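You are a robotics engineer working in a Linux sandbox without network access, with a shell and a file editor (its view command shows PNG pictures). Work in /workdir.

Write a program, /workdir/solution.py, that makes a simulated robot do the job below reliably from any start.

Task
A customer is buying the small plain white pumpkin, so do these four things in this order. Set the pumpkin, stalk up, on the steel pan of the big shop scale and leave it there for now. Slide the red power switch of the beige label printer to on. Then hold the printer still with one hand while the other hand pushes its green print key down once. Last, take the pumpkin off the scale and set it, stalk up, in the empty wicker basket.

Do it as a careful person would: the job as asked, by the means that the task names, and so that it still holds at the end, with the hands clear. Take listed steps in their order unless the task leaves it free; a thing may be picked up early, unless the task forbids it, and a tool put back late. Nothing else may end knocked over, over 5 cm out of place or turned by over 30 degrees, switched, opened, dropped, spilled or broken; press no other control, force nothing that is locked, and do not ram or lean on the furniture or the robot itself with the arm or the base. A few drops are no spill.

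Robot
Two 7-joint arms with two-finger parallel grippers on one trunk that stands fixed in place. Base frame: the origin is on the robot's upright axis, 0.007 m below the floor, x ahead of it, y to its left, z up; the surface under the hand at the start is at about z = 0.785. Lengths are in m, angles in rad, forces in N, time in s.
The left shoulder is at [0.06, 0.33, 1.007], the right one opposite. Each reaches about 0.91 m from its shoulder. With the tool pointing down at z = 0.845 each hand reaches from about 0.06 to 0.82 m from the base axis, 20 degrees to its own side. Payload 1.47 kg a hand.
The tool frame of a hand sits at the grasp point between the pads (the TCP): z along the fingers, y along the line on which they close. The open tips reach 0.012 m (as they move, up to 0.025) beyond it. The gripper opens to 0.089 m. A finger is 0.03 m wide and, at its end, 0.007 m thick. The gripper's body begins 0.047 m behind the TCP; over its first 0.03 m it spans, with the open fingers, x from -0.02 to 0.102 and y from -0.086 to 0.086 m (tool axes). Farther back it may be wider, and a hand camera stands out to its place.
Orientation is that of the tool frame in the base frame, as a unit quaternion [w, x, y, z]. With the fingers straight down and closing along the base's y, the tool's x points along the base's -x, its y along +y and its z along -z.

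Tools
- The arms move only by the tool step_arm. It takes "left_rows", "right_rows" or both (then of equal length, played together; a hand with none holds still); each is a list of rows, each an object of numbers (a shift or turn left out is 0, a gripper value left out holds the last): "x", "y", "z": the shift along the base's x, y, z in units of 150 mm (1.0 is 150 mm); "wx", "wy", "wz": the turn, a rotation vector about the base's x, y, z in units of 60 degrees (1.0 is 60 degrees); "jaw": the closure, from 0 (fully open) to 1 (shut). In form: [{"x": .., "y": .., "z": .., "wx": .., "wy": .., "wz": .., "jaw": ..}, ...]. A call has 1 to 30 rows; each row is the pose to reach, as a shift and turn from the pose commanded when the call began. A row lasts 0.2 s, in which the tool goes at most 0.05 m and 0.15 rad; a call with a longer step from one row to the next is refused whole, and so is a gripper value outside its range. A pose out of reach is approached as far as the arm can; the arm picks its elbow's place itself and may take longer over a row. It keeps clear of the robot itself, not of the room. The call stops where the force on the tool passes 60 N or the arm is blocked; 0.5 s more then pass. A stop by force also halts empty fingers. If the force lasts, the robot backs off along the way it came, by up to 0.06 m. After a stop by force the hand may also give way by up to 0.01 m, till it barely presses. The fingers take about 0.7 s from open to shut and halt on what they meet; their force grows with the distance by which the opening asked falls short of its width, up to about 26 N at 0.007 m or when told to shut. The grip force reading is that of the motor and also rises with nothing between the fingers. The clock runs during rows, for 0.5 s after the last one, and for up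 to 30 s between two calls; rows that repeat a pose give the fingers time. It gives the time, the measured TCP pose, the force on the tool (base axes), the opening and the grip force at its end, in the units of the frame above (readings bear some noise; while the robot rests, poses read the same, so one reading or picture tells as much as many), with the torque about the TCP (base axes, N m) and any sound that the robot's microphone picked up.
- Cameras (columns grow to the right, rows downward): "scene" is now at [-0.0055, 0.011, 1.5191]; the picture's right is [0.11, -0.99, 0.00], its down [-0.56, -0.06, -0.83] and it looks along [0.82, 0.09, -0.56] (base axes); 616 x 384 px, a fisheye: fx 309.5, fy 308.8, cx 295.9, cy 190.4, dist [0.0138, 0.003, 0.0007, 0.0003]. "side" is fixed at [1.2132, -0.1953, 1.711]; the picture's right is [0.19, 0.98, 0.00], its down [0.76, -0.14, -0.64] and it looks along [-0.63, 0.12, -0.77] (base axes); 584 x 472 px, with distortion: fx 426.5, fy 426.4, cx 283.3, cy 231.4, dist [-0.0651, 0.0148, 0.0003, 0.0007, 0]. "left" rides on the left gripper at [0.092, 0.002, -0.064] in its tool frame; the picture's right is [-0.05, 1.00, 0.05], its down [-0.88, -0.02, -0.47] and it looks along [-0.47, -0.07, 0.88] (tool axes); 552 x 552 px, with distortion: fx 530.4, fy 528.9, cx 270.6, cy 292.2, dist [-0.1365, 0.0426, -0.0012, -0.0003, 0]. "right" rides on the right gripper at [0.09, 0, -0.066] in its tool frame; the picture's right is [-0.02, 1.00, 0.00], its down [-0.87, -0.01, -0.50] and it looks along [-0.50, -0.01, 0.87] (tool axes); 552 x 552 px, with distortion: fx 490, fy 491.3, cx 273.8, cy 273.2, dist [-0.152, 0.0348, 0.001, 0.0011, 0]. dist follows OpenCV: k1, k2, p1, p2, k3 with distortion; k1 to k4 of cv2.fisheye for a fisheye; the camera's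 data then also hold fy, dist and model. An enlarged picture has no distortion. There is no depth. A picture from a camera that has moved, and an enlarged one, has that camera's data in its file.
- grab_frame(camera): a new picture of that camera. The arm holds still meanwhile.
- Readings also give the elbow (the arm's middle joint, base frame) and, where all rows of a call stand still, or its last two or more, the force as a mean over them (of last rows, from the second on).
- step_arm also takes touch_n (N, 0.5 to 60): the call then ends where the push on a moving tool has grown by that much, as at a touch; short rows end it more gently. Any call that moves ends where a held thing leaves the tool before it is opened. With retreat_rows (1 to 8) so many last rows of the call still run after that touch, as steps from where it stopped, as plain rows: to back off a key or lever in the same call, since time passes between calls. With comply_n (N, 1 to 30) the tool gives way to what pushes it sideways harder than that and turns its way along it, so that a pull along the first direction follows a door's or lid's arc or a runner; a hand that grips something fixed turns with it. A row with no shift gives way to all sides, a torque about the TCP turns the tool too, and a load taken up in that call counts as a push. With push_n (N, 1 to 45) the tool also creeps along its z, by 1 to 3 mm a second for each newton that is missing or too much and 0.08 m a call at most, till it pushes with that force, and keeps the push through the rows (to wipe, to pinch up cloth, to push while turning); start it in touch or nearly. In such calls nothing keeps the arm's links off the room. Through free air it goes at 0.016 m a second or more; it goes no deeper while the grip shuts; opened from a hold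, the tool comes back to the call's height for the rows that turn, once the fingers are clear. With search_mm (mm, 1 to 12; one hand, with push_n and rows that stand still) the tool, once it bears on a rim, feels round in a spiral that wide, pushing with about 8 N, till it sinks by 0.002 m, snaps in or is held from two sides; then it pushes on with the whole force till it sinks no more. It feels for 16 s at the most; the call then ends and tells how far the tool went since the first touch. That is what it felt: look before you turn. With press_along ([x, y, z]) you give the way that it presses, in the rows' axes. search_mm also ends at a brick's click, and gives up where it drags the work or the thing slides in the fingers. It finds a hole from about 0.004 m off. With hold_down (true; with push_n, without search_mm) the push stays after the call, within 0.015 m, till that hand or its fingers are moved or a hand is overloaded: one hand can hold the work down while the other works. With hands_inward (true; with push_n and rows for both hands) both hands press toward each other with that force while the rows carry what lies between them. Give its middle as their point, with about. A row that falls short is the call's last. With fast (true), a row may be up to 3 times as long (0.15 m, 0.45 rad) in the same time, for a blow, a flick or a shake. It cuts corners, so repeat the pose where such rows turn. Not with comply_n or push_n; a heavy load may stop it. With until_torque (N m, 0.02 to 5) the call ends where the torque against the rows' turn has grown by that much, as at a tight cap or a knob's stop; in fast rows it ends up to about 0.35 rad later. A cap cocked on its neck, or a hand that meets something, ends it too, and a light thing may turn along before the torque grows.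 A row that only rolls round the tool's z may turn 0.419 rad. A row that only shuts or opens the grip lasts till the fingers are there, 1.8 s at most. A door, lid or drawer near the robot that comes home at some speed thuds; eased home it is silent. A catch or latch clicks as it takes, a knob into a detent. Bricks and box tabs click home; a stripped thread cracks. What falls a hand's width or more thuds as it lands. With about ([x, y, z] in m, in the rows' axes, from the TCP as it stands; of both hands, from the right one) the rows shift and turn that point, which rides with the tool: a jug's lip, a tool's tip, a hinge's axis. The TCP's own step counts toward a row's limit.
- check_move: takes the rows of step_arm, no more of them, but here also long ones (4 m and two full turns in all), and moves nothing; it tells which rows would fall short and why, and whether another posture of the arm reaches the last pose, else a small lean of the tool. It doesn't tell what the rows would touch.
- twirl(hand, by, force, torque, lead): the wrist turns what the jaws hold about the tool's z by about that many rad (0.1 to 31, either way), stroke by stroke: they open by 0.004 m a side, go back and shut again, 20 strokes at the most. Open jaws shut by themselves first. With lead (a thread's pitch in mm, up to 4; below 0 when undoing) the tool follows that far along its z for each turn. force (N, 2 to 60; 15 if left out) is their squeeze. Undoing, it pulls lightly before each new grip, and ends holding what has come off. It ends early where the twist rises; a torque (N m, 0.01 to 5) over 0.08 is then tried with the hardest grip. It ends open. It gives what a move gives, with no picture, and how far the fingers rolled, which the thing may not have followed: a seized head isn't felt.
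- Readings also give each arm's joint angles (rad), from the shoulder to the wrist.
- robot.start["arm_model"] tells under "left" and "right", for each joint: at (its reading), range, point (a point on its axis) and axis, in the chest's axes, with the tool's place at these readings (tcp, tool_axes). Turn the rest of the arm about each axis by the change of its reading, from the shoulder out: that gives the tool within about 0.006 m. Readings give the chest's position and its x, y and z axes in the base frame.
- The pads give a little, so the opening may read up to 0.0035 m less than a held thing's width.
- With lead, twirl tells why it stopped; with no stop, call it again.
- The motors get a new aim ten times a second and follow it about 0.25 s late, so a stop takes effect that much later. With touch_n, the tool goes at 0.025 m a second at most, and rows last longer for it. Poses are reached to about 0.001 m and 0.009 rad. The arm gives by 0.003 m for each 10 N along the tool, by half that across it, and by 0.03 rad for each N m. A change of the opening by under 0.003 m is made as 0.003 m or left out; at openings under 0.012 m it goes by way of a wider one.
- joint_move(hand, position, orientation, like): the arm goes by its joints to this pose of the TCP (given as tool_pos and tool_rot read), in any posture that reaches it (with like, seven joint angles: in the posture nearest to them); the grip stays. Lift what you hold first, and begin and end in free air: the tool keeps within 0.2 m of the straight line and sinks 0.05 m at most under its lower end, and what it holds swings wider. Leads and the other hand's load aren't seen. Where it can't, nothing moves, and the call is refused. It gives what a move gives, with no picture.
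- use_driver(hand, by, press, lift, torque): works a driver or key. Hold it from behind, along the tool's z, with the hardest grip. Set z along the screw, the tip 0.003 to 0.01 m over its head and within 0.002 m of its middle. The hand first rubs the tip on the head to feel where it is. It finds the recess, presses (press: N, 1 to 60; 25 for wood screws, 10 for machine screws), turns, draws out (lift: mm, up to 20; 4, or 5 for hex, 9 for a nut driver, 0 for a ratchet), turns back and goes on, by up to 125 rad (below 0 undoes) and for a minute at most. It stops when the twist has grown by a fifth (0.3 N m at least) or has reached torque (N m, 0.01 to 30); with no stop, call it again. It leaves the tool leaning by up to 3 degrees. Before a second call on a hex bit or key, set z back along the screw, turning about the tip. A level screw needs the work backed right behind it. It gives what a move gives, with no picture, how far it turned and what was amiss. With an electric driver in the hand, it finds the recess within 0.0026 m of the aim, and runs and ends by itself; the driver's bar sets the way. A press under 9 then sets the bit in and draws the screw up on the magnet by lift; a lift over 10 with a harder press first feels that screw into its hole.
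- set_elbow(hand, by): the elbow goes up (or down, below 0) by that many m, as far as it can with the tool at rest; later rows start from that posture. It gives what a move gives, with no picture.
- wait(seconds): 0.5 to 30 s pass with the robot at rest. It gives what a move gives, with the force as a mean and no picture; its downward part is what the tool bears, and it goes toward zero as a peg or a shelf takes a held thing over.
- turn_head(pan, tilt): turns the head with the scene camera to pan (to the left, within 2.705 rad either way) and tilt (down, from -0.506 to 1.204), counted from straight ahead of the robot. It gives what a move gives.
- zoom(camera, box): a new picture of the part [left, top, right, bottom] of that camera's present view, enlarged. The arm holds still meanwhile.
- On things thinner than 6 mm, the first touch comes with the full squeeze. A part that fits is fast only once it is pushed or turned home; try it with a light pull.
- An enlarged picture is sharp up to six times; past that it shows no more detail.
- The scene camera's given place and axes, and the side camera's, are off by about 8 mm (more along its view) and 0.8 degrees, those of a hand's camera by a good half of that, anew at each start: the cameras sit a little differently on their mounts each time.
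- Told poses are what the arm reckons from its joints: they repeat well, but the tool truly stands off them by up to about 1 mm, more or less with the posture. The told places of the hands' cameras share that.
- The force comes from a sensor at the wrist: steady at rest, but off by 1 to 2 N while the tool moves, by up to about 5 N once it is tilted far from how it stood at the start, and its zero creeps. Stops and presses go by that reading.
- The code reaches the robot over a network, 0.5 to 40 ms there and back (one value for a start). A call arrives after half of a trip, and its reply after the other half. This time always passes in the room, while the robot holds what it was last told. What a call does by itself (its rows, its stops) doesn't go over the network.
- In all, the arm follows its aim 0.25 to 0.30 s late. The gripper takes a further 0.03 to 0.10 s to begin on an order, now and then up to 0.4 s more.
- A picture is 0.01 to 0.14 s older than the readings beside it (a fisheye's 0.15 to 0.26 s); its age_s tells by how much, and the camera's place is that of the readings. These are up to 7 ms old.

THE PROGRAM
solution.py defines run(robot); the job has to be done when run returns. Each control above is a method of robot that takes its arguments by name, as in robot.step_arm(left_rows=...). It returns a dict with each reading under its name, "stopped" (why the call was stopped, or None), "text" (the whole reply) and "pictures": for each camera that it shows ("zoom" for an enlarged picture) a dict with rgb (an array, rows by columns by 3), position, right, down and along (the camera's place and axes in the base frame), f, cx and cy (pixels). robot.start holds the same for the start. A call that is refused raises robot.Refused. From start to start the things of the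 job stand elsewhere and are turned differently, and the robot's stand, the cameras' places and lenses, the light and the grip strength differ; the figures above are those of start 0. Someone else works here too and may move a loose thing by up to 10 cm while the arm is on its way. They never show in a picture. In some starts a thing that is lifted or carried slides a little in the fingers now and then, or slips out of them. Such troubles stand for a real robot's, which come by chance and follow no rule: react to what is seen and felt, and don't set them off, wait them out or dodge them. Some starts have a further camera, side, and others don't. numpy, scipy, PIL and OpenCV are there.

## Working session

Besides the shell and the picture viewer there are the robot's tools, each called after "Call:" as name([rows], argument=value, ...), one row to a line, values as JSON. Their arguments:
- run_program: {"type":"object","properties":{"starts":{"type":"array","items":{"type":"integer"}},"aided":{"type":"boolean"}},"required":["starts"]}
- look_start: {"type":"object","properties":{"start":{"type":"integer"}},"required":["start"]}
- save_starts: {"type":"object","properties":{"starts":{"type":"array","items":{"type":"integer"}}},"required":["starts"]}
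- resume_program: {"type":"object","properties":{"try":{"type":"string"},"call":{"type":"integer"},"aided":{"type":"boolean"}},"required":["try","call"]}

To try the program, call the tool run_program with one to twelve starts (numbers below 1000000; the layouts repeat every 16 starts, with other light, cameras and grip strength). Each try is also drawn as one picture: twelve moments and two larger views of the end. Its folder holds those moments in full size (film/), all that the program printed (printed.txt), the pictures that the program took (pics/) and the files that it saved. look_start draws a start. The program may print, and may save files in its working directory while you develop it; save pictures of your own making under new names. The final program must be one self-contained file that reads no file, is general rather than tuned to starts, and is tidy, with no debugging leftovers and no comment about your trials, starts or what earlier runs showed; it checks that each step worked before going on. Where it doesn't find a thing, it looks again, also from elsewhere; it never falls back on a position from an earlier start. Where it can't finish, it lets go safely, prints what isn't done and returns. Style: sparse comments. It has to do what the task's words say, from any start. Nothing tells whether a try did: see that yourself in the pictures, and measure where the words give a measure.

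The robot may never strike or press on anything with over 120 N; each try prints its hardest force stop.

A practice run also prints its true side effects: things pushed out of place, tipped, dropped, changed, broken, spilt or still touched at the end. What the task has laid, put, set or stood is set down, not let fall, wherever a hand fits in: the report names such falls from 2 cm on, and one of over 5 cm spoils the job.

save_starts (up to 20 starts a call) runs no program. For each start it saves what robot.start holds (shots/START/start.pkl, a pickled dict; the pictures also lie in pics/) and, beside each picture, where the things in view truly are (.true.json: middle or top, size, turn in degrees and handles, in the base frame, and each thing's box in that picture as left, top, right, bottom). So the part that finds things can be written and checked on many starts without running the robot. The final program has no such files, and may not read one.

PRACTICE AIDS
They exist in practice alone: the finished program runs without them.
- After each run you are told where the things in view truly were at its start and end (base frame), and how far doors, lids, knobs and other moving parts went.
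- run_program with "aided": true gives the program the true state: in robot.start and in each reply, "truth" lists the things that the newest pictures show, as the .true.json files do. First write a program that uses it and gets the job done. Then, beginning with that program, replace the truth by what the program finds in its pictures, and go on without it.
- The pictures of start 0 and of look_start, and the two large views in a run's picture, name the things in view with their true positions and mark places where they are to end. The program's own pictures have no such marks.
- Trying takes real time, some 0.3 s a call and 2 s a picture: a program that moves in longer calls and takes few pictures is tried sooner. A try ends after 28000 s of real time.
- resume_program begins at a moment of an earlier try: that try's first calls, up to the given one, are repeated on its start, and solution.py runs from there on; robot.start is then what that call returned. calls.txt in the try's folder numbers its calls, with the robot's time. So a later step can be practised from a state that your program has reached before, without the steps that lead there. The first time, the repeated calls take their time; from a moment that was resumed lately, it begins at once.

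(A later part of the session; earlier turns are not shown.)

```bash
cd /workdir && grep -n "PICK\|PLAN\|SEE" runs/047_start341305/trace.txt | cut -c1-170; echo; grep -n "PICK\|PLAN\|SEE" runs/047_start10022/trace.txt | cut -c1-170; for s in 34384 219402 840533; do echo $s; grep -n "PICK" runs/047_start$s/trace.txt | cut -c1-170; done
```

```text
22:SEE pumpkin [ 0.4095 -0.1403  0.8062] t0 yaw -167 size 1.058 fit 0.97
35:PLAN left lean 33 tilt 32 grasp [ 0.4073 -0.1405  0.844 ] side -1 to [0.7885 0.017  0.9527] endtilt 32 top 0.999
54:PICK False lean 33 tilt 32 side -1 size 1.058 w/s 0.0839 off(tool) [ -0.1  -5.3 -97.5] grip 0.0
62:SEE pumpkin [ 0.4095 -0.1368  0.8062] t0 yaw -167 size 1.066 fit 0.98
69:PLAN left lean 33 tilt 32 grasp [ 0.4074 -0.1371  0.844 ] side -1 to [0.7886 0.0169 0.9527] endtilt 32 top 0.999
88:PICK False lean 33 tilt 32 side -1 size 1.066 w/s 0.0833 off(tool) [ -0.4  -5.2 -96.4] grip 0.1
96:SEE pumpkin [ 0.4098 -0.1355  0.8062] t0 yaw -169 size 1.065 fit 0.98
106:PLAN left lean 33 tilt 32 grasp [ 0.4078 -0.1356  0.844 ] side -1 to [0.7887 0.017  0.9527] endtilt 32 top 0.999
125:PICK False lean 33 tilt 32 side -1 size 1.065 w/s 0.0833 off(tool) [ -0.5  -5.6 -97.6] grip 0.2
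133:SEE pumpkin [ 0.411  -0.1331  0.8062] t0 yaw -170 size 1.065 fit 0.97
143:PLAN left lean 33 tilt 32 grasp [ 0.4089 -0.1332  0.844 ] side -1 to [0.7887 0.017  0.9527] endtilt 32 top 0.999
162:PICK False lean 33 tilt 32 side -1 size 1.065 w/s 0.0834 off(tool) [  0.   -5.8 -95.3] grip 0.0
170:SEE pumpkin [ 0.4116 -0.1318  0.8062] t0 yaw -170 size 1.065 fit 0.98
180:PLAN left lean 33 tilt 32 grasp [ 0.4095 -0.1319  0.844 ] side -1 to [0.7887 0.017  0.9527] endtilt 32 top 0.999
201:PICK False lean 33 tilt 32 side -1 size 1.065 w/s 0.0834 off(tool) [  0.   -5.4 -97.7] grip 0.1
209:SEE pumpkin [ 0.4116 -0.1301  0.8062] t0 yaw -170 size 1.066 fit 0.98
219:PLAN left lean 33 tilt 32 grasp [ 0.4096 -0.1302  0.844 ] side -1 to [0.7887 0.017  0.9527] endtilt 32 top 0.999
229:PICK True lean 33 tilt 32 side -1 size 1.066 w/s 0.0762 off(tool) [  0.3  -8.6 -12.4] grip 27.7
247:SEE pumpkin [ 0.5187 -0.1187  0.8062] t0 yaw -175 size 1.069 fit 1.00
254:SEE pumpkin [ 0.5186 -0.119   0.8062] t0 yaw -176 size 1.070 fit 0.94
261:PLAN left lean 33 tilt 32 grasp [ 0.5166 -0.1189  0.844 ] side -1 to [0.7886 0.0167 0.9527] endtilt 32 top 1.003
271:PICK True lean 33 tilt 32 side -1 size 1.070 w/s 0.0752 off(tool) [  0.1  -8.6 -10.6] grip 27.2
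295:SEE pumpkin [0.7916 0.0197 0.9126] t0 yaw 172 size 1.070 fit 0.98
298:SEE printer [0.2821 0.1322 0.8062] yaw 32.1 size 1.060 fit 1.72 switch 5.421010862427522e-16
313:SEE printer [0.282  0.1322 0.8062] yaw 32.0 size 1.060 fit 1.72 switch -0.031249999999999487
352:SEE printer [0.2821 0.1324 0.8062] yaw 32.1 size 1.060 fit 1.72 switch 0.9843750000000013
355:SEE printer [0.2821 0.1323 0.8062] yaw 32.2 size 1.059 fit 1.72 switch 0.9843750000000013
399:SEE pumpkin [0.7914 0.0196 0.9134] t0 yaw 172 size 1.070 fit 0.98
402:PLAN left lean 33 tilt 32 grasp [0.7895 0.0201 0.9513] side 1 to [0.3657 0.5333 0.8535] endtilt 32 top 1.018
421:PICK False lean 33 tilt 32 side 1 size 1.070 w/s 0.0830 off(tool) [ -0.1   5.8 -99.1] grip 0.1
425:SEE pumpkin [0.7938 0.0219 0.9132] t0 yaw 173 size 1.070 fit 0.98
428:PLAN left lean 33 tilt 32 grasp [0.7919 0.0224 0.9511] side 1 to [0.3656 0.5333 0.8535] endtilt 32 top 1.018
447:PICK False lean 33 tilt 32 side 1 size 1.070 w/s 0.0830 off(tool) [ -0.3   6.1 -94.9] grip 0.0
451:SEE pumpkin [0.7965 0.0219 0.9134] t0 yaw 172 size 1.070 fit 0.97
454:PLAN left lean 33 tilt 32 grasp [0.7946 0.0224 0.9513] side 1 to [0.3657 0.5333 0.8535] endtilt 32 top 1.018
473:PICK False lean 33 tilt 32 side 1 size 1.070 w/s 0.0830 off(tool) [ -0.4   6.2 -95.7] grip 0.1
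477:SEE pumpkin [0.7988 0.0232 0.9133] t0 yaw 171 size 1.070 fit 0.98
480:PLAN left lean 33 tilt 32 grasp [0.7969 0.0238 0.9511] side 1 to [0.3657 0.5333 0.8535] endtilt 32 top 1.018
499:PICK False lean 33 tilt 32 side 1 size 1.070 w/s 0.0830 off(tool) [ -1.1   5.3 -94.8] grip 0.0
503:SEE pumpkin [0.8015 0.0235 0.9131] t0 yaw 170 size 1.070 fit 0.98
506:PLAN left lean 33 tilt 32 grasp [0.7996 0.0241 0.951 ] side 1 to [0.3657 0.5334 0.8535] endtilt 32 top 1.017
516:PICK True lean 33 tilt 32 side 1 size 1.070 w/s 0.0763 off(tool) [-0.3  7.6 -7.4] grip 27.0
538:SEE pumpkin [0.3673 0.5305 0.8121] t0 yaw 125 size 1.070 fit 0.93

22:SEE pumpkin [ 0.2716 -0.3247  0.7838] t0 yaw -92 size 1.029 fit 0.88
25:PLAN right lean 26 tilt 31 grasp [ 0.2664 -0.3253  0.8206] side -1 to [ 0.8247 -0.1379  0.9281] endtilt 31 top 0.973
35:PICK True lean 26 tilt 31 side -1 size 1.029 w/s 0.0836 off(tool) [ -3.2  -6.6 -11. ] grip 27.9
185:SEE pumpkin [ 0.8146 -0.1263  0.8908] t0 yaw 157 size 1.029 fit 0.94
188:SEE printer [0.4257 0.0683 0.7838] yaw -111.5 size 1.020 fit 1.88 switch -0.031249999999999487
235:SEE printer [0.4233 0.0659 0.7838] yaw -110.4 size 1.020 fit 1.88 switch 0.9843750000000013
238:SEE printer [0.4228 0.0658 0.7838] yaw -110.2 size 1.021 fit 1.88 switch 0.9687500000000012
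280:SEE pumpkin [ 0.8142 -0.1267  0.891 ] t0 yaw 157 size 1.029 fit 0.93
283:PLAN right lean 26 tilt 31 grasp [ 0.8153 -0.1217  0.9277] side 1 to [0.4375 0.3975 0.8297] endtilt 31 top 0.989
293:PICK True lean 26 tilt 31 side 1 size 1.029 w/s 0.0836 off(tool) [ 3.6  7.1 -7.7] grip 27.7
321:SEE pumpkin [0.4373 0.392  0.7917] t0 yaw -158 size 1.029 fit 0.84
34384
42:PICK False lean 26 tilt 27 side -1 size 1.026 w/s 0.0865 off(tool) [  5.3  -6.9 -99.2] grip 0.2
59:PICK True lean 26 tilt 27 side -1 size 1.027 w/s 0.0843 off(tool) [ 2.4 -6.3 -8.4] grip 20.5
192:PICK True lean 26 tilt 31 side -1 size 1.027 w/s 0.0843 off(tool) [ 3.9 -7.1 -7.4] grip 21.2
219402
35:PICK True lean 10 tilt 20 side -1 size 0.932 w/s 0.0857 off(tool) [  4.5  -2.7 -12.9] grip 27.8
195:PICK True lean 10 tilt 28 side -1 size 0.932 w/s 0.0857 off(tool) [  6.2  -2.6 -13.3] grip 27.7
840533
35:PICK True lean 0 tilt 26 side 1 size 0.937 w/s 0.0858 off(tool) [  6.7  -0.5 -14.9] grip 27.8
172:PICK True lean -10 tilt 28 side 1 size 0.937 w/s 0.0862 off(tool) [ 6.7 -2.8 -8.3] grip 27.9
```

```bash
cd /workdir && cat src/5_job.py
```

```text
# ---------------------------------------------------------------- the job

class Job:
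    def __init__(self, robot):
        self.readings = dict(robot.start)
        self.arms = [Arm(robot, name, self.readings) for name in ("right", "left")]
        self.room, self.things, self.jammed = None, {}, []

    def look_around(self, repeat):
        relief = survey(self.arms, repeat)
        counter, scale = relief.corner[2], find_scale(relief)
        printer = scale and find_printer(relief.views, counter, scale.size)
        basket = printer and find_basket(relief, printer.size)
        if not basket:
            raise Trouble("not all things of the job are to be seen")
        last = self.things.get("pumpkin")
        pumpkin = (best_of((found for support in (0, PAN_TOP * scale.size)
                            for found in find_pumpkins(relief.views, counter + support, printer.size)), .4)
                   or last or Pumpkin(basket.foot, size=printer.size))
        pumpkin = replace(pumpkin, size=(last or pumpkin).size)
        self.room = Room(relief, scale=scale, basket=basket, printer=printer, pumpkin=pumpkin)
        self.things = self.room.things

    # ---- getting about

    def other(self, arm):
        return self.arms[arm is self.arms[0]]

    def other_balls(self, arm):
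        other = self.other(arm)
        return other.chain.balls(other.angles, other.hand)

    def clear_forearm(self, arm, path, margin=-.02):
        """Raise the elbow if the forearm would come near something along a path; False if that doesn't help."""
        def gap():
            return self.room.clearance(arm.chain.forearm_along(arm.angles, path))

        if gap() > .025:
            return True
        arm.raise_elbow()
        return gap() > margin

    def follow_route(self, arm, pose):
        for margin in (.05, .025, .008):
            path = self.room.route(arm.chain, arm.pose, pose, arm.hand, margin, self.other_balls(arm))
            if path:
                rise = path[:1] if arm.distance_to(path[0]) > .002 else []
                legs = (rise, .02), (path[1:], .045), ([pose], .02)
                return all(self.clear_forearm(arm, leg) and arm.go(*leg, step=step) for leg, step in legs if leg)
        return False

    def travel(self, arm, pose):
        """Bring the empty hand to a pose, unwinding the arm if need be; False if there is no way."""
        there = not arm.wound and self.follow_route(arm, pose)
        if arm.wound:
            self.park(arm)
            there = self.follow_route(arm, pose)
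        return there

    def park(self, arm):
        rest = arm.rest(self.room.counter)
        if arm.distance_to(rest) > .02 and not self.follow_route(arm, rest):
            arm.move((at_height(arm.pose[0], rest[0][2]), arm.pose[1]))
        if arm.distance_to(rest) > .02 or abs(arm.angles[2]) > .5:
            arm.swing(rest)

    def look_at(self, spot, standpoint):
        """A picture of a spot, from as near to a standpoint above it as a hand gets."""
        arms = sorted(self.arms, key=lambda arm: apart(arm.chain.shoulder, spot) + apart(arm.pose[0], spot))
        offsets = sorted(itertools.product((0, .02, .05, .1, .2), (0, .06, -.05, .13, .2)),
                         key=lambda offset: 2 * offset[0] + abs(offset[1]))
        for (nearer, rise), arm, swivel in itertools.product(offsets, arms, (0, .7, -.7)):
            out = heading(spot - arm.chain.shoulder)
            pose = arm.viewing(spot + yawed(out) @ np.add(standpoint, (-nearer, 0, rise)), spot, out + swivel)
            if arm.chain.spare_reach(pose) > .008 and self.room.clearance(placed(OPEN_HAND, pose)) > .03:
                self.park(self.other(arm))
                if self.travel(arm, pose):
                    if arm.hand is not OPEN_HAND:
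                        arm.jaw(0)
                    return arm.look()
        return None

    def search(self, name, find):
        """Find a thing anew from close above: from other sides if it is unclear, and over the whole counter."""
        last = self.things[name].foot
        elsewhere = sorted(grid((.3, .55, .8), np.linspace(-.62, .62, 6), self.room.counter), key=partial(apart, last))
        overviews = filter(None, (self.look_at(spot, (0, 0, .45)) for spot in [last, *elsewhere]))
        hints = (found.foot for found in map(find, overviews) if found)
        for spot in itertools.chain([last], hints):
            for standpoint in ((0, 0, .27), (-.14, 0, .27), (-.04, .14, .27), (-.04, -.14, .27), (-.22, 0, .3)):
                view = self.look_at(spot, standpoint)
                found = view and find(view)
                if found and apart(found.foot, spot) > .02:
                    spot, view = found.foot, self.look_at(found.foot, (0, 0, .27))
                    found = view and find(view)
                if found and found.fit > .72:
                    self.room.put(name, found)
                    return found, view
        raise Trouble(f"the {name} is not to be found")

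    # ---- the pumpkin

    def support_under(self, place, margin=0.0):
        """What would bear a thing at this place, and its height."""
        for name, half, top in (("scale", PAN_HALF, PAN_TOP), ("basket", BASKET_HALF, BASKET_FLOOR)):
            if (abs(self.things[name].local(place)[:2]) < half - margin).all():
                return name, self.things[name].at(top * UP)[2]
        return "counter", self.room.counter

    def pumpkin_in(self, view):
        """The pumpkin in a view from above. Off the counter, its apparent size tells how high it stands."""
        known, counter, guesses = self.things["pumpkin"], self.room.counter, []
        for support in (known.foot[2], *np.arange(counter, counter + .12, .07 * (view.place[2] - counter))):
            if not best_of(guesses, .8):
                guesses += find_pumpkins([view], support, known.size)
        found = best_of(guesses, .55)
        if not found:
            return None
        factor, on_counter = known.size / found.size, view.share_to(found.foot, counter)
        if abs(factor - on_counter) < .026 and self.support_under(found.foot)[0] == "counter":
            factor = on_counter
        return found.farther(view, factor)

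    def pan_site(self, pumpkin):
        scale = self.things["scale"]
        feet = scale.at(grid((-.04, -.02, 0), np.linspace(-.07, .07, 5), PAN_TOP))
        return placings_at(righted(pumpkin), feet, scale.foot, .09)

    def basket_site(self, pumpkin):
        basket = self.things["basket"]
        feet = basket.at(grid((-.025, 0, .025), np.linspace(-.06, .06, 5), BASKET_FLOOR))
        return placings_at(righted(pumpkin), feet, basket.foot, .12)

    def counter_site(self, pumpkin):
        near = self.things["scale"].foot * [.6, 0, 1], pumpkin.foot
        feet = [foot for spot in near for foot in sorted(self.room.bare, key=partial(apart, spot))[:12]]
        return placings_at(pumpkin, np.unique(feet, axis=0), pumpkin.foot, .4)

    def righting_site(self, pumpkin):
        site = self.counter_site(righted(pumpkin))
        site = [replace(p, foot=p.foot + ROLL_OUT * at_height(p.axes[:, 2], 0)) for p in site]
        return [p for p in site if self.room.gap_at(p.centre) > .06]

    def sliding_site(self, pumpkin):
        """Placings on the surface that the pumpkin lies on, with nothing in between."""
        site = {"scale": self.pan_site, "basket": self.basket_site, "counter": self.counter_site}
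        start = pumpkin.at(.05 * UP)
        narrowest = min(self.room.gap_at(start), .045) - .004
        feet = [foot for foot in np.unique([p.foot for p in site[self.support_under(start)[0]](pumpkin)], axis=0)
                if self.room.gap_at(np.linspace(start, at_height(foot, start[2]), 30)) > narrowest]
        return [replace(p, fit=-10 * apart(p.foot, start) - np.linalg.norm(turn_between(p.axes, pumpkin.axes)))
                for p in placings_at(pumpkin, feet, start, 1)]

    def carry_path(self, arm, grip, goal):
        """Poses from where the pumpkin stands to goal, or None."""
        other = self.other(arm)
        parked = other.chain.balls(other.chain.posture(other.rest(self.room.counter)), OPEN_HAND)
        pumpkin = self.things["pumpkin"]
        start, end = grip.on(pumpkin), grip.on(goal)
        path, stages = [start, moved(start, grip.lift * UP)], [end]
        if pumpkin.tilt - goal.tilt > 1:
            stages.insert(0, (end[0], turn_onto(goal.axes @ pumpkin.axes[2], UP) @ end[1]))
        for pose in [moved(stage, grip.lift * UP) for stage in stages]:
            route = self.room.route(arm.chain, path[-1], pose, grip.loaded, grip.margin, parked, ["pumpkin"])
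            if not route or max(place[2] for place, _ in route) > pose[0][2] + grip.climb:
                return None
            path += route
        path += [pose, end]
        q = arm.chain.posture(start)
        if q is None or arm.chain.posture(end) is None:
            return None
        return path if self.room.clearance(arm.chain.forearm_along(q, [*path, backed(pose, APPROACH)])) > .01 else None

    def come_up(self, arm, path):
        """Bring the hand before the start of a path; False if the arm couldn't follow it from there."""
        self.park(self.other(arm))
        return (self.travel(arm, backed(path[0], APPROACH))
                and self.clear_forearm(arm, [*path, backed(path[-2], APPROACH)], .003) and arm.reaches(path))

    def plan(self, site, later_site=None):
        """Bring a hand up to the pumpkin, to take it to a site: straight, by way of the counter, or sliding first."""
        pumpkin = self.things["pumpkin"]
        firm = [Grip(pumpkin, *way) for way in itertools.product(WIDTHS, (1, -1), TILTS)]
        firm = [grip for grip in firm if grip.cost < np.inf]
        for grip in firm:
            grip.cost += 2 * sum(grip.lean <= lean + 4 + 10 * (lean < 10) for lean in self.jammed)
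        shallow = [ShoulderGrip(pumpkin, i * np.pi / 8, tilt) for i in range(16) for tilt in (0, .3)]
        for grips, first, then in ((firm, site, later_site), (firm, self.counter_site, site),
                                   (shallow, self.sliding_site, self.counter_site)):
            placings = on_the_way(self.room, self.arms, firm, first(pumpkin), then and then(pumpkin))
            for arm, grip, goal in transfers(self.room, self.arms, grips, pumpkin, placings) if placings else ():
                path = self.carry_path(arm, grip, goal)
                if path and self.come_up(arm, path):
                    return arm, grip, path
        raise Trouble("no hand can get at the pumpkin")

    def bring_pumpkin(self, onto, *sites):
        carried = False
        for attempt in range(12):
            pumpkin, view = self.search("pumpkin", self.pumpkin_in)
            name, level = self.support_under(pumpkin.foot, .04)
            if carried and name == onto and pumpkin.upright:
                if abs(pumpkin.foot[2] - level) > .02 or (onto == "basket" and not amid_wicker(view, pumpkin)):
                    raise Trouble(f"the {onto} is no longer where it was")
                return
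            arm, grip, path = self.plan(*sites) if pumpkin.tilt < .7 else self.plan(self.righting_site)
            arm.jaw(0)
            arm.tare()
            carried = False
            if isinstance(grip, ShoulderGrip):
                self.slide(arm, path)
            elif self.pick(arm, grip, .0035 + .0007 * attempt):
                carried = self.carry(arm, path)
        raise Trouble("the pumpkin doesn't get there")

    def note_place(self, arm):
        foot = at_height(arm.pose[0], self.support_under(arm.pose[0])[1])
        self.things["pumpkin"] = replace(self.things["pumpkin"], foot=foot)

    def slide(self, arm, path):
        wedged = arm.move(path[0], step=.002, touch_n=5)
        if arm.jaw(.07 if wedged else 1) > .04:
            short = arm.pose[0] - path[0][0]
            arm.move(*[moved(pose, short) for pose in path[1:]], step=.005, turn_step=.08, touch_n=15)
            self.note_place(arm)
        self.release(arm)

    def pick(self, arm, grip, tolerance):
        """Take the pumpkin just off its support. Jaws that close too far hold it only by its shoulder."""
        pumpkin = self.things["pumpkin"]
        pose = grip.on(pumpkin)
        if arm.move(backed(pose, .06), step=.005, touch_n=4) or pumpkin_moved(arm.look(), pumpkin):
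            self.room.balked.append(pose)
        else:
            if not arm.move(backed(pose, .018), step=.004, touch_n=5) or arm.distance_to(pose) < .025:
                arm.move(backed(pose, -.005), step=.0012, touch_n=6)
            if (pose[0] - arm.pose[0]) @ pose[1][:, 2] > .005 + (JAW_SPAN - grip.width) / 2:
                self.jammed.append(grip.lean)
            elif arm.jaw(1) > grip.width - tolerance:
                arm.shift(.015 * UP, step=.005)
                if arm.read("width") > grip.width - tolerance and arm.load() > .6:
                    return True
                self.set_down(arm, pose[0][2])
        self.release(arm)
        return False

    def carry(self, arm, path):
        """Carry the pumpkin along a path and set it down, or else take it back; False if it slips out."""
        width, losses, unladen = arm.read("width"), arm.losses, arm.unladen
        weight = unladen - arm.read("mean force")[2]

        def holding():
            return arm.read("width") > width - .02 and arm.losses == losses

        barred = (arm.move(path[1], step=.007) or arm.move(path[2], step=.02)
                  or arm.move(*path[3:-2], step=.02, turn_step=.12) or arm.distance_to(path[-3]) > .02
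                  or arm.move(path[-2], step=.005, touch_n=5))
        if holding() and not barred:
            arm.tare(weight)
            barred = not self.set_down(arm, path[-1][0][2])
        if holding() and barred:
            passed = np.argmin([arm.distance_to(pose) + .1 * arm.angle_to(pose) for pose in path])
            arm.move(*path[max(passed - 1, 1):0:-1], step=.02, turn_step=.12)
            arm.unladen = unladen
            self.set_down(arm, path[0][0][2])
        held = holding()
        if not held:
            arm.jaw(0)
            arm.tare()
        self.note_place(arm)
        self.release(arm)
        if held and barred:
            raise Trouble("the way with the pumpkin is barred")
        return held

    def set_down(self, arm, z):
        """Lower the load till it is borne, at a TCP height of about z; False if nothing bears it."""
        for i in range(30):
            if arm.load() < .4:
                return True
            if i % 3 == 0:
                stopped = arm.move((at_height(arm.pose[0], z - .015), arm.pose[1]), step=.0012, touch_n=2)
                if stopped and "blocked" in stopped:
                    break
            arm.shift(-.0012 * UP)
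        return False

    def release(self, arm):
        """Open, rise off the pumpkin and draw back; if it sticks between the open jaws, rock it free."""
        arm.jaw(0)
        start, rot = arm.pose
        up = unit(np.cross(rot[:, 1], np.cross(UP, rot[:, 1])))
        for _ in range(24):
            arm.shift(.008 * up, step=.003)
            if arm.load() > .9:
                if not self.set_down(arm, start[2]):
                    break
                arm.move(*[(arm.pose[0] + .0008 * i * up, turn(angle * rot[:, 1]) @ rot)
                           for i, angle in enumerate((0, .12, -.12, .12, -.12, 0))], step=.003, turn_step=.08)
            elif (arm.pose[0] - start) @ up > .054 + .04 * rot[:, 2] @ up:
                return arm.move(backed(arm.pose, APPROACH - .015), step=.007)
        raise Trouble("the pumpkin sticks in the hand")

    def weigh(self):
        self.bring_pumpkin("scale", self.pan_site, self.basket_site)

    def pack(self):
        self.bring_pumpkin("basket", self.basket_site)

    # ---- the printer

    def printer_in(self, view):
        known = self.things["printer"]
        return find_printer([view], self.room.counter, known.size, known)

    def poise(self, contact):
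        """Bring the shut fingers up to a contact; False if the printer has moved or something is in the way."""
        arm = contact.arm
        if (self.travel(arm, backed(contact.poised, APPROACH)) and self.clear_forearm(arm, [contact.pose])
                and not printer_moved(arm.look(), self.things["printer"])):
            contact.idle = arm.steady_force()
            if not arm.move(contact.poised, step=.005, touch_n=3):
                return True
        self.room.balked.append(contact.pose)
        return False

    def take_hold(self, hold, force):
        """Stand the fingers against the printer's side, or press them on its top with this force."""
        arm = hold.arm
        if not hold.way[2]:
            arm.move(hold.pose, step=.002, touch_n=3)
        elif arm.shift(-.016 * UP, step=.0012, touch_n=3) and abs(hold.offset[2]) < .005:
            for _ in range(12):
                if hold.ease(force):
                    break
        else:
            return False
        hold.pose = arm.pose
        return True

    def push_home(self, hold, work, stroke, running):
        """Push a control till, late in its stroke, it resists more than while it ran."""
        arm, clicks = work.arm, work.arm.clicks
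        arm.move(work.pose, step=.002)
        for _ in range(60):
            stopped = work.advance(.002)
            push, gone = work.push, (work.offset - hold.offset) @ work.way
            if arm.clicks > clicks:
                running = min(running, push)
            elif gone < .55 * stroke:
                running = max(running, push)
            if push > running + 5:
                return True
            if stopped or np.linalg.norm(work.force) > 55 or gone > stroke + .006:
                break
            if np.linalg.norm(hold.offset) > .0015 and hold.force @ work.way < push - 2:
                hold.advance(min(-hold.offset @ hold.way, .002))
        return arm.clicks > clicks

    def let_go(self, hold, work):
        """Take the strain off both hands together where they oppose each other, then draw them away."""
        for contacts in [(work, hold)] if hold.way @ work.way < -.5 else [(work,), (hold,)]:
            contacts = [contact for contact in contacts if contact.idle is not None]
            for _ in range(15):
                if all([contact.ease(0) for contact in contacts]):
                    break
            for contact in contacts:
                contact.arm.shift(-STANDOFF * contact.way, step=.003)
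                contact.arm.move(backed(contact.arm.pose, APPROACH), step=.02)

    def work_printer(self, holds, push, stroke, hold_force, least_force):
        """Hold the printer with one hand and push a control home with the other; False if that didn't work."""
        hold, work = two_handed(self.room, self.arms, holds, push, stroke)
        self.park(work.arm)
        hold.arm.jaw(1)
        work.arm.jaw(1)
        done = (self.poise(hold) and self.take_hold(hold, hold_force)
                and self.poise(work) and self.push_home(hold, work, stroke, least_force))
        self.let_go(hold, work)
        return done

    def switch_setting(self):
        printer, view = self.search("printer", self.printer_in)
        from_aside = (self.look_at(printer.foot, standpoint) for standpoint in ring(.07, .27, 3))
        for view in filter(None, itertools.chain([view], from_aside)):
            travel = switch_travel(view, printer)
            if travel is not None:
                return travel
        raise Trouble("the switch is not to be seen")

    def switch_on(self):
        home = False
        for force in (0, 0, 12, 24, 36, None):
            if self.switch_setting() > (.85 if home else .93):
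                return
            if force is None:
                raise Trouble("the switch doesn't go to on")
            printer = self.things["printer"]
            way, rots = yawed(printer.yaw)[:, 1], finger_postures(printer.yaw)
            holds = [pushing(rots, printer.at(FAR_WALL), -way), pressing(rots, printer.at((.011, .015, PRINTER_TOP)))]
            home = self.work_printer(holds, pushing(rots, printer.at(SWITCH_SIDE), way),
                                     SWITCH_STROKE * printer.size, 30, force)

    def print_label(self):
        for _ in range(5):
            printer, _ = self.search("printer", self.printer_in)
            rots = finger_postures(printer.yaw)
            holds = [pressing(rots, spot, 3) for spot in printer.at(grid(.011, (-.015, -.04), PRINTER_TOP))]
            if self.work_printer(holds, pressing(rots, printer.at(KEY)), KEY_STROKE * printer.size, 14, 15):
                return
        raise Trouble("the print key doesn't go down")

    def stand_clear(self):
        """Set down what is held, and take both hands away."""
        for arm in self.arms:
            with suppress(Trouble, arm.robot.Refused):
                if self.room and arm.read("width") > .03 and arm.read("grip_force") > 5:
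                    self.set_down(arm, self.room.counter)
                    self.release(arm)
                elif self.room and self.room.clearance(placed(arm.hand, arm.pose)) < .02:
                    arm.move(backed(arm.pose, APPROACH), step=.01)
        for arm in sorted(self.arms, key=lambda arm: -arm.side * arm.pose[0][1]) if self.room else ():
            with suppress(Trouble, arm.robot.Refused):
                self.park(arm)


def run(robot):
    job = Job(robot)
    steps = {"setting the pumpkin on the scale": job.weigh, "switching the printer on": job.switch_on,
             "pushing the print key": job.print_label, "setting the pumpkin in the basket": job.pack}
    for repeat in range(4):
        try:
            job.look_around(repeat)
            for name in list(steps):
                steps[name]()
                del steps[name]
        except (Trouble, robot.Refused, ValueError, cv2.error) as trouble:
            print(f"Held up: {trouble}.")
        job.stand_clear()
        if not steps:
            print("Done.")
            return
    print(f"Not done: {', '.join(steps)}.")
```

```bash
cd /workdir && sed -n '35,54p;69,88p;180,201p;219,271p;506,517p' runs/047_start341305/trace.txt | cut -c1-175 | grep -v "follow_route\|release<\|steady_force<tare"
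```

```text
PLAN left lean 33 tilt 32 grasp [ 0.4073 -0.1405  0.844 ] side -1 to [0.7885 0.017  0.9527] endtilt 32 top 0.999
 129.7 l jaw<bring_pumpkin 2  p [ 0.3577 -0.1458  0.9194] F [-0.6 -0.7  2. ] w 0.0888 oF [-0. -0.  0.] j3 1.8  
 132.9 l pick<bring_pumpkin 7 {'touch_n': 4} p [ 0.3751 -0.1444  0.8942] F [-0.6 -0.6  1.9] w 0.0888 oF [-0.  0.  0.] j3 1.9  
STANDS pumpkin True
 136.7 l pick<bring_pumpkin 11 {'touch_n': 5} p [ 0.3972 -0.1415  0.8588] F [-0.3 -0.5  1.7] w 0.0888 oF [-0.  0.  0.] j3 2.0  
 141.3 l pick<bring_pumpkin 20 {'touch_n': 6} p [ 0.4077 -0.1412  0.8446] F [-0.1 -0.5  3.2] w 0.0888 oF [-0.  0.  0.] j3 2.0  TOUCH
 142.4 l jaw<pick 2  p [ 0.408  -0.1413  0.8467] F [-2.2  0.4  8.2] w 0.0856 oF [-0.  0.  0.] j3 2.0  
 144.1 l pick<bring_pumpkin 3  p [ 0.4079 -0.1404  0.8587] F [-0.2 -0.6 -0.5] w 0.0807 oF [-0.  0.  0.] j3 2.0  
 145.4 l steady_force<load 4  p [ 0.408  -0.1404  0.859 ] F [-0.2 -0.5 -0.5] w 0.0807 oF [-0.  0.  0.] j3 2.0  
 147.3 l set_down<pick 22 {'touch_n': 2} p [ 0.4081 -0.141   0.8535] F [-0.5 -0.6 -0.4] w 0.0807 oF [-0.  0.  0.] j3 2.0  TOUCH
 148.1 l set_down<pick 1  p [ 0.4082 -0.1407  0.8531] F [ 0.1 -1.1  1.9] w 0.0807 oF [-0.  0.  0.] j3 2.0  
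 149.4 l steady_force<load 4  p [ 0.408  -0.1403  0.8532] F [ 0.4 -1.2  2.9] w 0.0807 oF [-0.  0.  0.] j3 2.0  
 150.5 l jaw<release 2  p [ 0.4079 -0.1405  0.8519] F [-0.9 -0.4  1.5] w 0.0888 oF [-1.  0.  0.] j3 2.0  
 153.0 l steady_force<load 4  p [ 0.404  -0.1405  0.859 ] F [-0.9 -0.6  1.6] w 0.0888 oF [-0.  0.  0.] j3 2.0  
 155.4 l steady_force<load 4  p [ 0.3989 -0.1419  0.8663] F [-0.7 -0.5  1.9] w 0.0888 oF [-0.  0.  0.] j3 2.0  
PICK False lean 33 tilt 32 side -1 size 1.058 w/s 0.0839 off(tool) [ -0.1  -5.3 -97.5] grip 0.0
PLAN left lean 33 tilt 32 grasp [ 0.4074 -0.1371  0.844 ] side -1 to [0.7886 0.0169 0.9527] endtilt 32 top 0.999
 196.2 l jaw<bring_pumpkin 2  p [ 0.3584 -0.1415  0.9202] F [-0.3 -0.7  1.9] w 0.0888 oF [-0. -0.  0.] j3 1.8  
 199.5 l pick<bring_pumpkin 7 {'touch_n': 4} p [ 0.3753 -0.141   0.8941] F [-0.6 -0.7  1.9] w 0.0888 oF [-1.  0.  0.] j3 1.9  
STANDS pumpkin True
 203.2 l pick<bring_pumpkin 11 {'touch_n': 5} p [ 0.3968 -0.1383  0.859 ] F [-0.4 -0.6  2.1] w 0.0888 oF [-1. -0.  0.] j3 2.0  
 208.1 l pick<bring_pumpkin 20 {'touch_n': 6} p [ 0.4095 -0.1371  0.8438] F [ 0.8 -1.2  3.5] w 0.0892 oF [-0.  0.  0.] j3 2.1  TOUCH
 209.2 l jaw<pick 2  p [ 0.4095 -0.1369  0.8464] F [-0.1 -0.8  9.5] w 0.0856 oF [-1. -0. -0.] j3 2.0  
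 210.8 l pick<bring_pumpkin 3  p [ 0.4091 -0.1365  0.8576] F [-0.5 -0.5 -0.5] w 0.0812 oF [-1.  0.  0.] j3 2.0  
 212.2 l steady_force<load 4  p [ 0.4091 -0.1365  0.8575] F [-0.4 -0.5 -0.5] w 0.0812 oF [-1.  0. -0.] j3 2.0  
 214.1 l set_down<pick 22 {'touch_n': 2} p [ 0.4091 -0.1362  0.8521] F [-0.5 -0.6 -0.3] w 0.0812 oF [-1.  0. -0.] j3 2.0  TOUCH
 214.8 l set_down<pick 1  p [ 0.4092 -0.1367  0.8521] F [-1.1 -0.2  3. ] w 0.0812 oF [-0.  0.  0.] j3 2.0  
 216.1 l steady_force<load 4  p [ 0.4091 -0.1367  0.852 ] F [-0.6 -1.   4.3] w 0.0812 oF [-0.  0. -0.] j3 2.0  
 217.7 l jaw<release 2  p [ 0.409  -0.1365  0.8521] F [-0.7 -0.8  1.6] w 0.0888 oF [-1.  0.  0.] j3 2.0  
 220.1 l steady_force<load 4  p [ 0.4049 -0.137   0.8578] F [-0.9 -0.5  1.4] w 0.0888 oF [-0.  0.  0.] j3 2.0  
 222.6 l steady_force<load 4  p [ 0.4004 -0.1376  0.8645] F [-0.8 -0.7  1.8] w 0.0888 oF [-0.  0.  0.] j3 2.0  
PICK False lean 33 tilt 32 side -1 size 1.066 w/s 0.0833 off(tool) [ -0.4  -5.2 -96.4] grip 0.1
PLAN left lean 33 tilt 32 grasp [ 0.4095 -0.1319  0.844 ] side -1 to [0.7887 0.017  0.9527] endtilt 32 top 0.999
 418.0 l jaw<bring_pumpkin 2  p [ 0.3598 -0.1348  0.9191] F [-0.3 -0.8  1.7] w 0.0888 oF [ 0. -0.  0.] j3 1.8  
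 421.3 l pick<bring_pumpkin 7 {'touch_n': 4} p [ 0.3771 -0.1335  0.8941] F [-0.4 -0.9  1.8] w 0.0888 oF [ 0. -0.  0.] j3 1.9  
STANDS pumpkin True
 425.1 l pick<bring_pumpkin 11 {'touch_n': 5} p [ 0.3997 -0.1323  0.859 ] F [-0.3 -0.7  1.8] w 0.0888 oF [ 0. -0.  0.] j3 2.0  
 429.5 l pick<bring_pumpkin 20 {'touch_n': 6} p [ 0.4104 -0.1322  0.8444] F [ 0.  -1.5  3.1] w 0.0892 oF [ 0. -0.  0.] j3 2.0  TOUCH
 431.2 l jaw<pick 2  p [ 0.4111 -0.1324  0.8471] F [ 0.8 -1.3  7.2] w 0.0851 oF [ 0. -0.  0.] j3 2.0  
 432.8 l pick<bring_pumpkin 3  p [ 0.4103 -0.1325  0.8583] F [-0.3 -1.  -0.7] w 0.0807 oF [-0. -0.  0.] j3 2.0  
 434.1 l steady_force<load 4  p [ 0.4104 -0.1324  0.8583] F [-0.2 -0.9 -0.7] w 0.0807 oF [-0. -0.  0.] j3 2.0  
 435.9 l set_down<pick 22 {'touch_n': 2} p [ 0.4102 -0.1314  0.8533] F [-0.3 -0.7  0. ] w 0.0807 oF [-0. -0.  0.] j3 2.0  TOUCH
 436.6 l set_down<pick 1  p [ 0.4098 -0.1321  0.8532] F [-0.1 -0.7  0.6] w 0.0807 oF [-0. -0.  0.] j3 2.0  
 438.0 l steady_force<load 4  p [ 0.4097 -0.1319  0.8531] F [ 0.1 -1.2  1.2] w 0.0807 oF [ 0. -1.  0.] j3 2.0  
 438.7 l set_down<pick 1  p [ 0.4097 -0.1319  0.8531] F [-0.8  0.   4. ] w 0.0807 oF [-0. -0.  0.] j3 2.0  
 440.0 l steady_force<load 4  p [ 0.4096 -0.1319  0.853 ] F [-0.6 -0.2  4.5] w 0.0807 oF [-0. -0.  0.] j3 2.0  
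 441.2 l jaw<release 2  p [ 0.4097 -0.1316  0.8519] F [-0.9 -0.6  1.4] w 0.0888 oF [-0. -0.  0.] j3 2.0  
 443.6 l steady_force<load 4  p [ 0.4055 -0.132   0.859 ] F [-0.7 -1.   1.2] w 0.0888 oF [-0. -1.  0.] j3 2.0  
 446.1 l steady_force<load 4  p [ 0.4011 -0.1331  0.8653] F [-0.8 -1.2  1.6] w 0.0888 oF [-0. -0.  0.] j3 2.0  
PICK False lean 33 tilt 32 side -1 size 1.065 w/s 0.0834 off(tool) [  0.   -5.4 -97.7] grip 0.1
PLAN left lean 33 tilt 32 grasp [ 0.4096 -0.1302  0.844 ] side -1 to [0.7887 0.017  0.9527] endtilt 32 top 0.999
 492.0 l jaw<bring_pumpkin 2  p [ 0.3606 -0.1326  0.919 ] F [-0.2 -0.9  1.9] w 0.0888 oF [-0. -0. -0.] j3 1.8  
 495.1 l pick<bring_pumpkin 6 {'touch_n': 4} p [ 0.3769 -0.1323  0.8947] F [-0.3 -0.7  2. ] w 0.0888 oF [-0. -0. -0.] j3 1.9  
STANDS pumpkin True
 498.9 l pick<bring_pumpkin 11 {'touch_n': 5} p [ 0.3997 -0.13    0.859 ] F [-0.3 -1.1  1.9] w 0.0888 oF [-0. -0. -0.] j3 2.0  
 503.4 l pick<bring_pumpkin 20 {'touch_n': 6} p [ 0.4109 -0.1312  0.8444] F [ 0.1 -0.7  3.3] w 0.0888 oF [-0. -0.  0.] j3 2.0  TOUCH
 504.5 l jaw<pick 2  p [ 0.4103 -0.1308  0.8468] F [ 0. -1.  7.] w 0.0856 oF [-1. -0.  0.] j3 2.0  
 506.1 l pick<bring_pumpkin 3  p [ 0.4101 -0.1304  0.8592] F [-0.3 -1.1 -0.4] w 0.0812 oF [-0. -0.  0.] j3 2.0  
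 507.5 l steady_force<load 4  p [ 0.4101 -0.1305  0.8591] F [-0.3 -1.  -0.5] w 0.0812 oF [-0. -0.  0.] j3 2.0  
PICK True lean 33 tilt 32 side -1 size 1.066 w/s 0.0762 off(tool) [  0.3  -8.6 -12.4] grip 27.7
 508.6 l carry<bring_pumpkin 3  p [ 0.4095 -0.1307  0.8785] F [-0.3 -0.9 -0.9] w 0.0812 oF [-0. -0.  0.] j3 2.0  
 509.3 l carry<bring_pumpkin 1  p [ 0.4096 -0.13    0.879 ] F [-0.3 -0.8 -0.5] w 0.0812 oF [-0. -0.  0.] j3 2.0  
 511.6 l carry<bring_pumpkin 22  p [ 0.4793 -0.1044  0.9038] F [-0.1 -1.   1.8] w 0.0 oF [-0. -0. -0.] j3 2.0  STOP stopped in row 7 (left hand): the held thing left the tool;
 513.1 l jaw<carry 2  p [ 0.479  -0.1046  0.9037] F [-0.2 -1.   1.9] w 0.0888 oF [-0. -0. -0.] j3 2.0  
 515.4 l jaw<release 2  p [ 0.479  -0.1046  0.9037] F [-0.2 -1.   1.8] w 0.0888 oF [-0. -0. -0.] j3 2.0  
 517.8 l steady_force<load 4  p [ 0.4752 -0.105   0.91  ] F [ 0.  -1.   1.8] w 0.0888 oF [-0. -0. -0.] j3 2.0  
 520.3 l steady_force<load 4  p [ 0.4707 -0.1043  0.9164] F [-0.1 -1.   1.5] w 0.0888 oF [-0. -0. -0.] j3 2.0  
SEE pumpkin [ 0.5187 -0.1187  0.8062] t0 yaw -175 size 1.069 fit 1.00
SEE pumpkin [ 0.5186 -0.119   0.8062] t0 yaw -176 size 1.070 fit 0.94
PLAN left lean 33 tilt 32 grasp [ 0.5166 -0.1189  0.844 ] side -1 to [0.7886 0.0167 0.9527] endtilt 32 top 1.003
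 578.4 l jaw<bring_pumpkin 2  p [ 0.4672 -0.1156  0.9194] F [-0.2 -1.1  1.6] w 0.0888 oF [-0. -1. -0.] j3 2.1  
 581.7 l pick<bring_pumpkin 7 {'touch_n': 4} p [ 0.4845 -0.1184  0.8947] F [ 0.  -1.3  2. ] w 0.0888 oF [-0. -1. -0.] j3 2.1  
STANDS pumpkin True
 585.5 l pick<bring_pumpkin 11 {'touch_n': 5} p [ 0.5067 -0.1177  0.8593] F [-0.4 -1.1  1.6] w 0.0888 oF [-1. -1. -0.] j3 2.2  
 590.1 l pick<bring_pumpkin 20 {'touch_n': 6} p [ 0.5185 -0.1197  0.8439] F [ 0.1 -2.1  3.3] w 0.0892 oF [-1. -1. -0.] j3 2.3  TOUCH
 591.8 l jaw<pick 2  p [ 0.5184 -0.1196  0.847 ] F [ 0.  -1.3  7.4] w 0.0856 oF [-1. -1. -0.] j3 2.3  
 593.4 l pick<bring_pumpkin 3  p [ 0.5181 -0.1187  0.8575] F [-0.2 -1.  -0.7] w 0.0805 oF [-1. -1. -0.] j3 2.3  
 594.7 l steady_force<load 4  p [ 0.518  -0.119   0.8576] F [-0.1 -1.  -0.7] w 0.0805 oF [-1. -1. -0.] j3 2.3  
PICK True lean 33 tilt 32 side -1 size 1.070 w/s 0.0752 off(tool) [  0.1  -8.6 -10.6] grip 27.2
PLAN left lean 33 tilt 32 grasp [0.7996 0.0241 0.951 ] side 1 to [0.3657 0.5334 0.8535] endtilt 32 top 1.017
 996.8 l jaw<bring_pumpkin 2  p [0.753  0.0379 1.0253] F [-0.1 -1.1  1.6] w 0.0888 oF [ 0. -1.  0.] j3 -0.3  
 999.8 l pick<bring_pumpkin 6 {'touch_n': 4} p [0.7684 0.0332 1.0013] F [-0.2 -1.2  1.4] w 0.0888 oF [ 0. -1.  0.] j3 -0.3  
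STANDS pumpkin True
1003.6 l pick<bring_pumpkin 11 {'touch_n': 5} p [0.7907 0.0276 0.9656] F [-0.1 -0.9  1.5] w 0.0888 oF [ 0. -1.  0.] j3 -0.3  
1007.9 l pick<bring_pumpkin 19 {'touch_n': 6} p [0.8014 0.0228 0.9504] F [-1.9 -0.2  5.4] w 0.0899 oF [-0. -1.  0.] j3 -0.2  
1009.1 l jaw<pick 2  p [0.8026 0.0225 0.9549] F [-2.6  0.1  8.7] w 0.0844 oF [ 0. -1.  0.] j3 -0.2  
1010.7 l pick<bring_pumpkin 3  p [0.8013 0.0233 0.9605] F [-0.1 -1.  -0.7] w 0.0817 oF [ 0. -1.  0.] j3 -0.2  
1012.0 l steady_force<load 4  p [0.8017 0.0231 0.9613] F [-0.2 -1.  -0.7] w 0.0817 oF [-0. -1.  0.] j3 -0.2  
PICK True lean 33 tilt 32 side 1 size 1.070 w/s 0.0763 off(tool) [-0.3  7.6 -7.4] grip 27.0
1013.4 l carry<bring_pumpkin 4  p [0.7998 0.0242 0.9862] F [ 0.  -1.  -0.7] w 0.0817 oF [ 0. -1.  0.] j3 -0.3  
```

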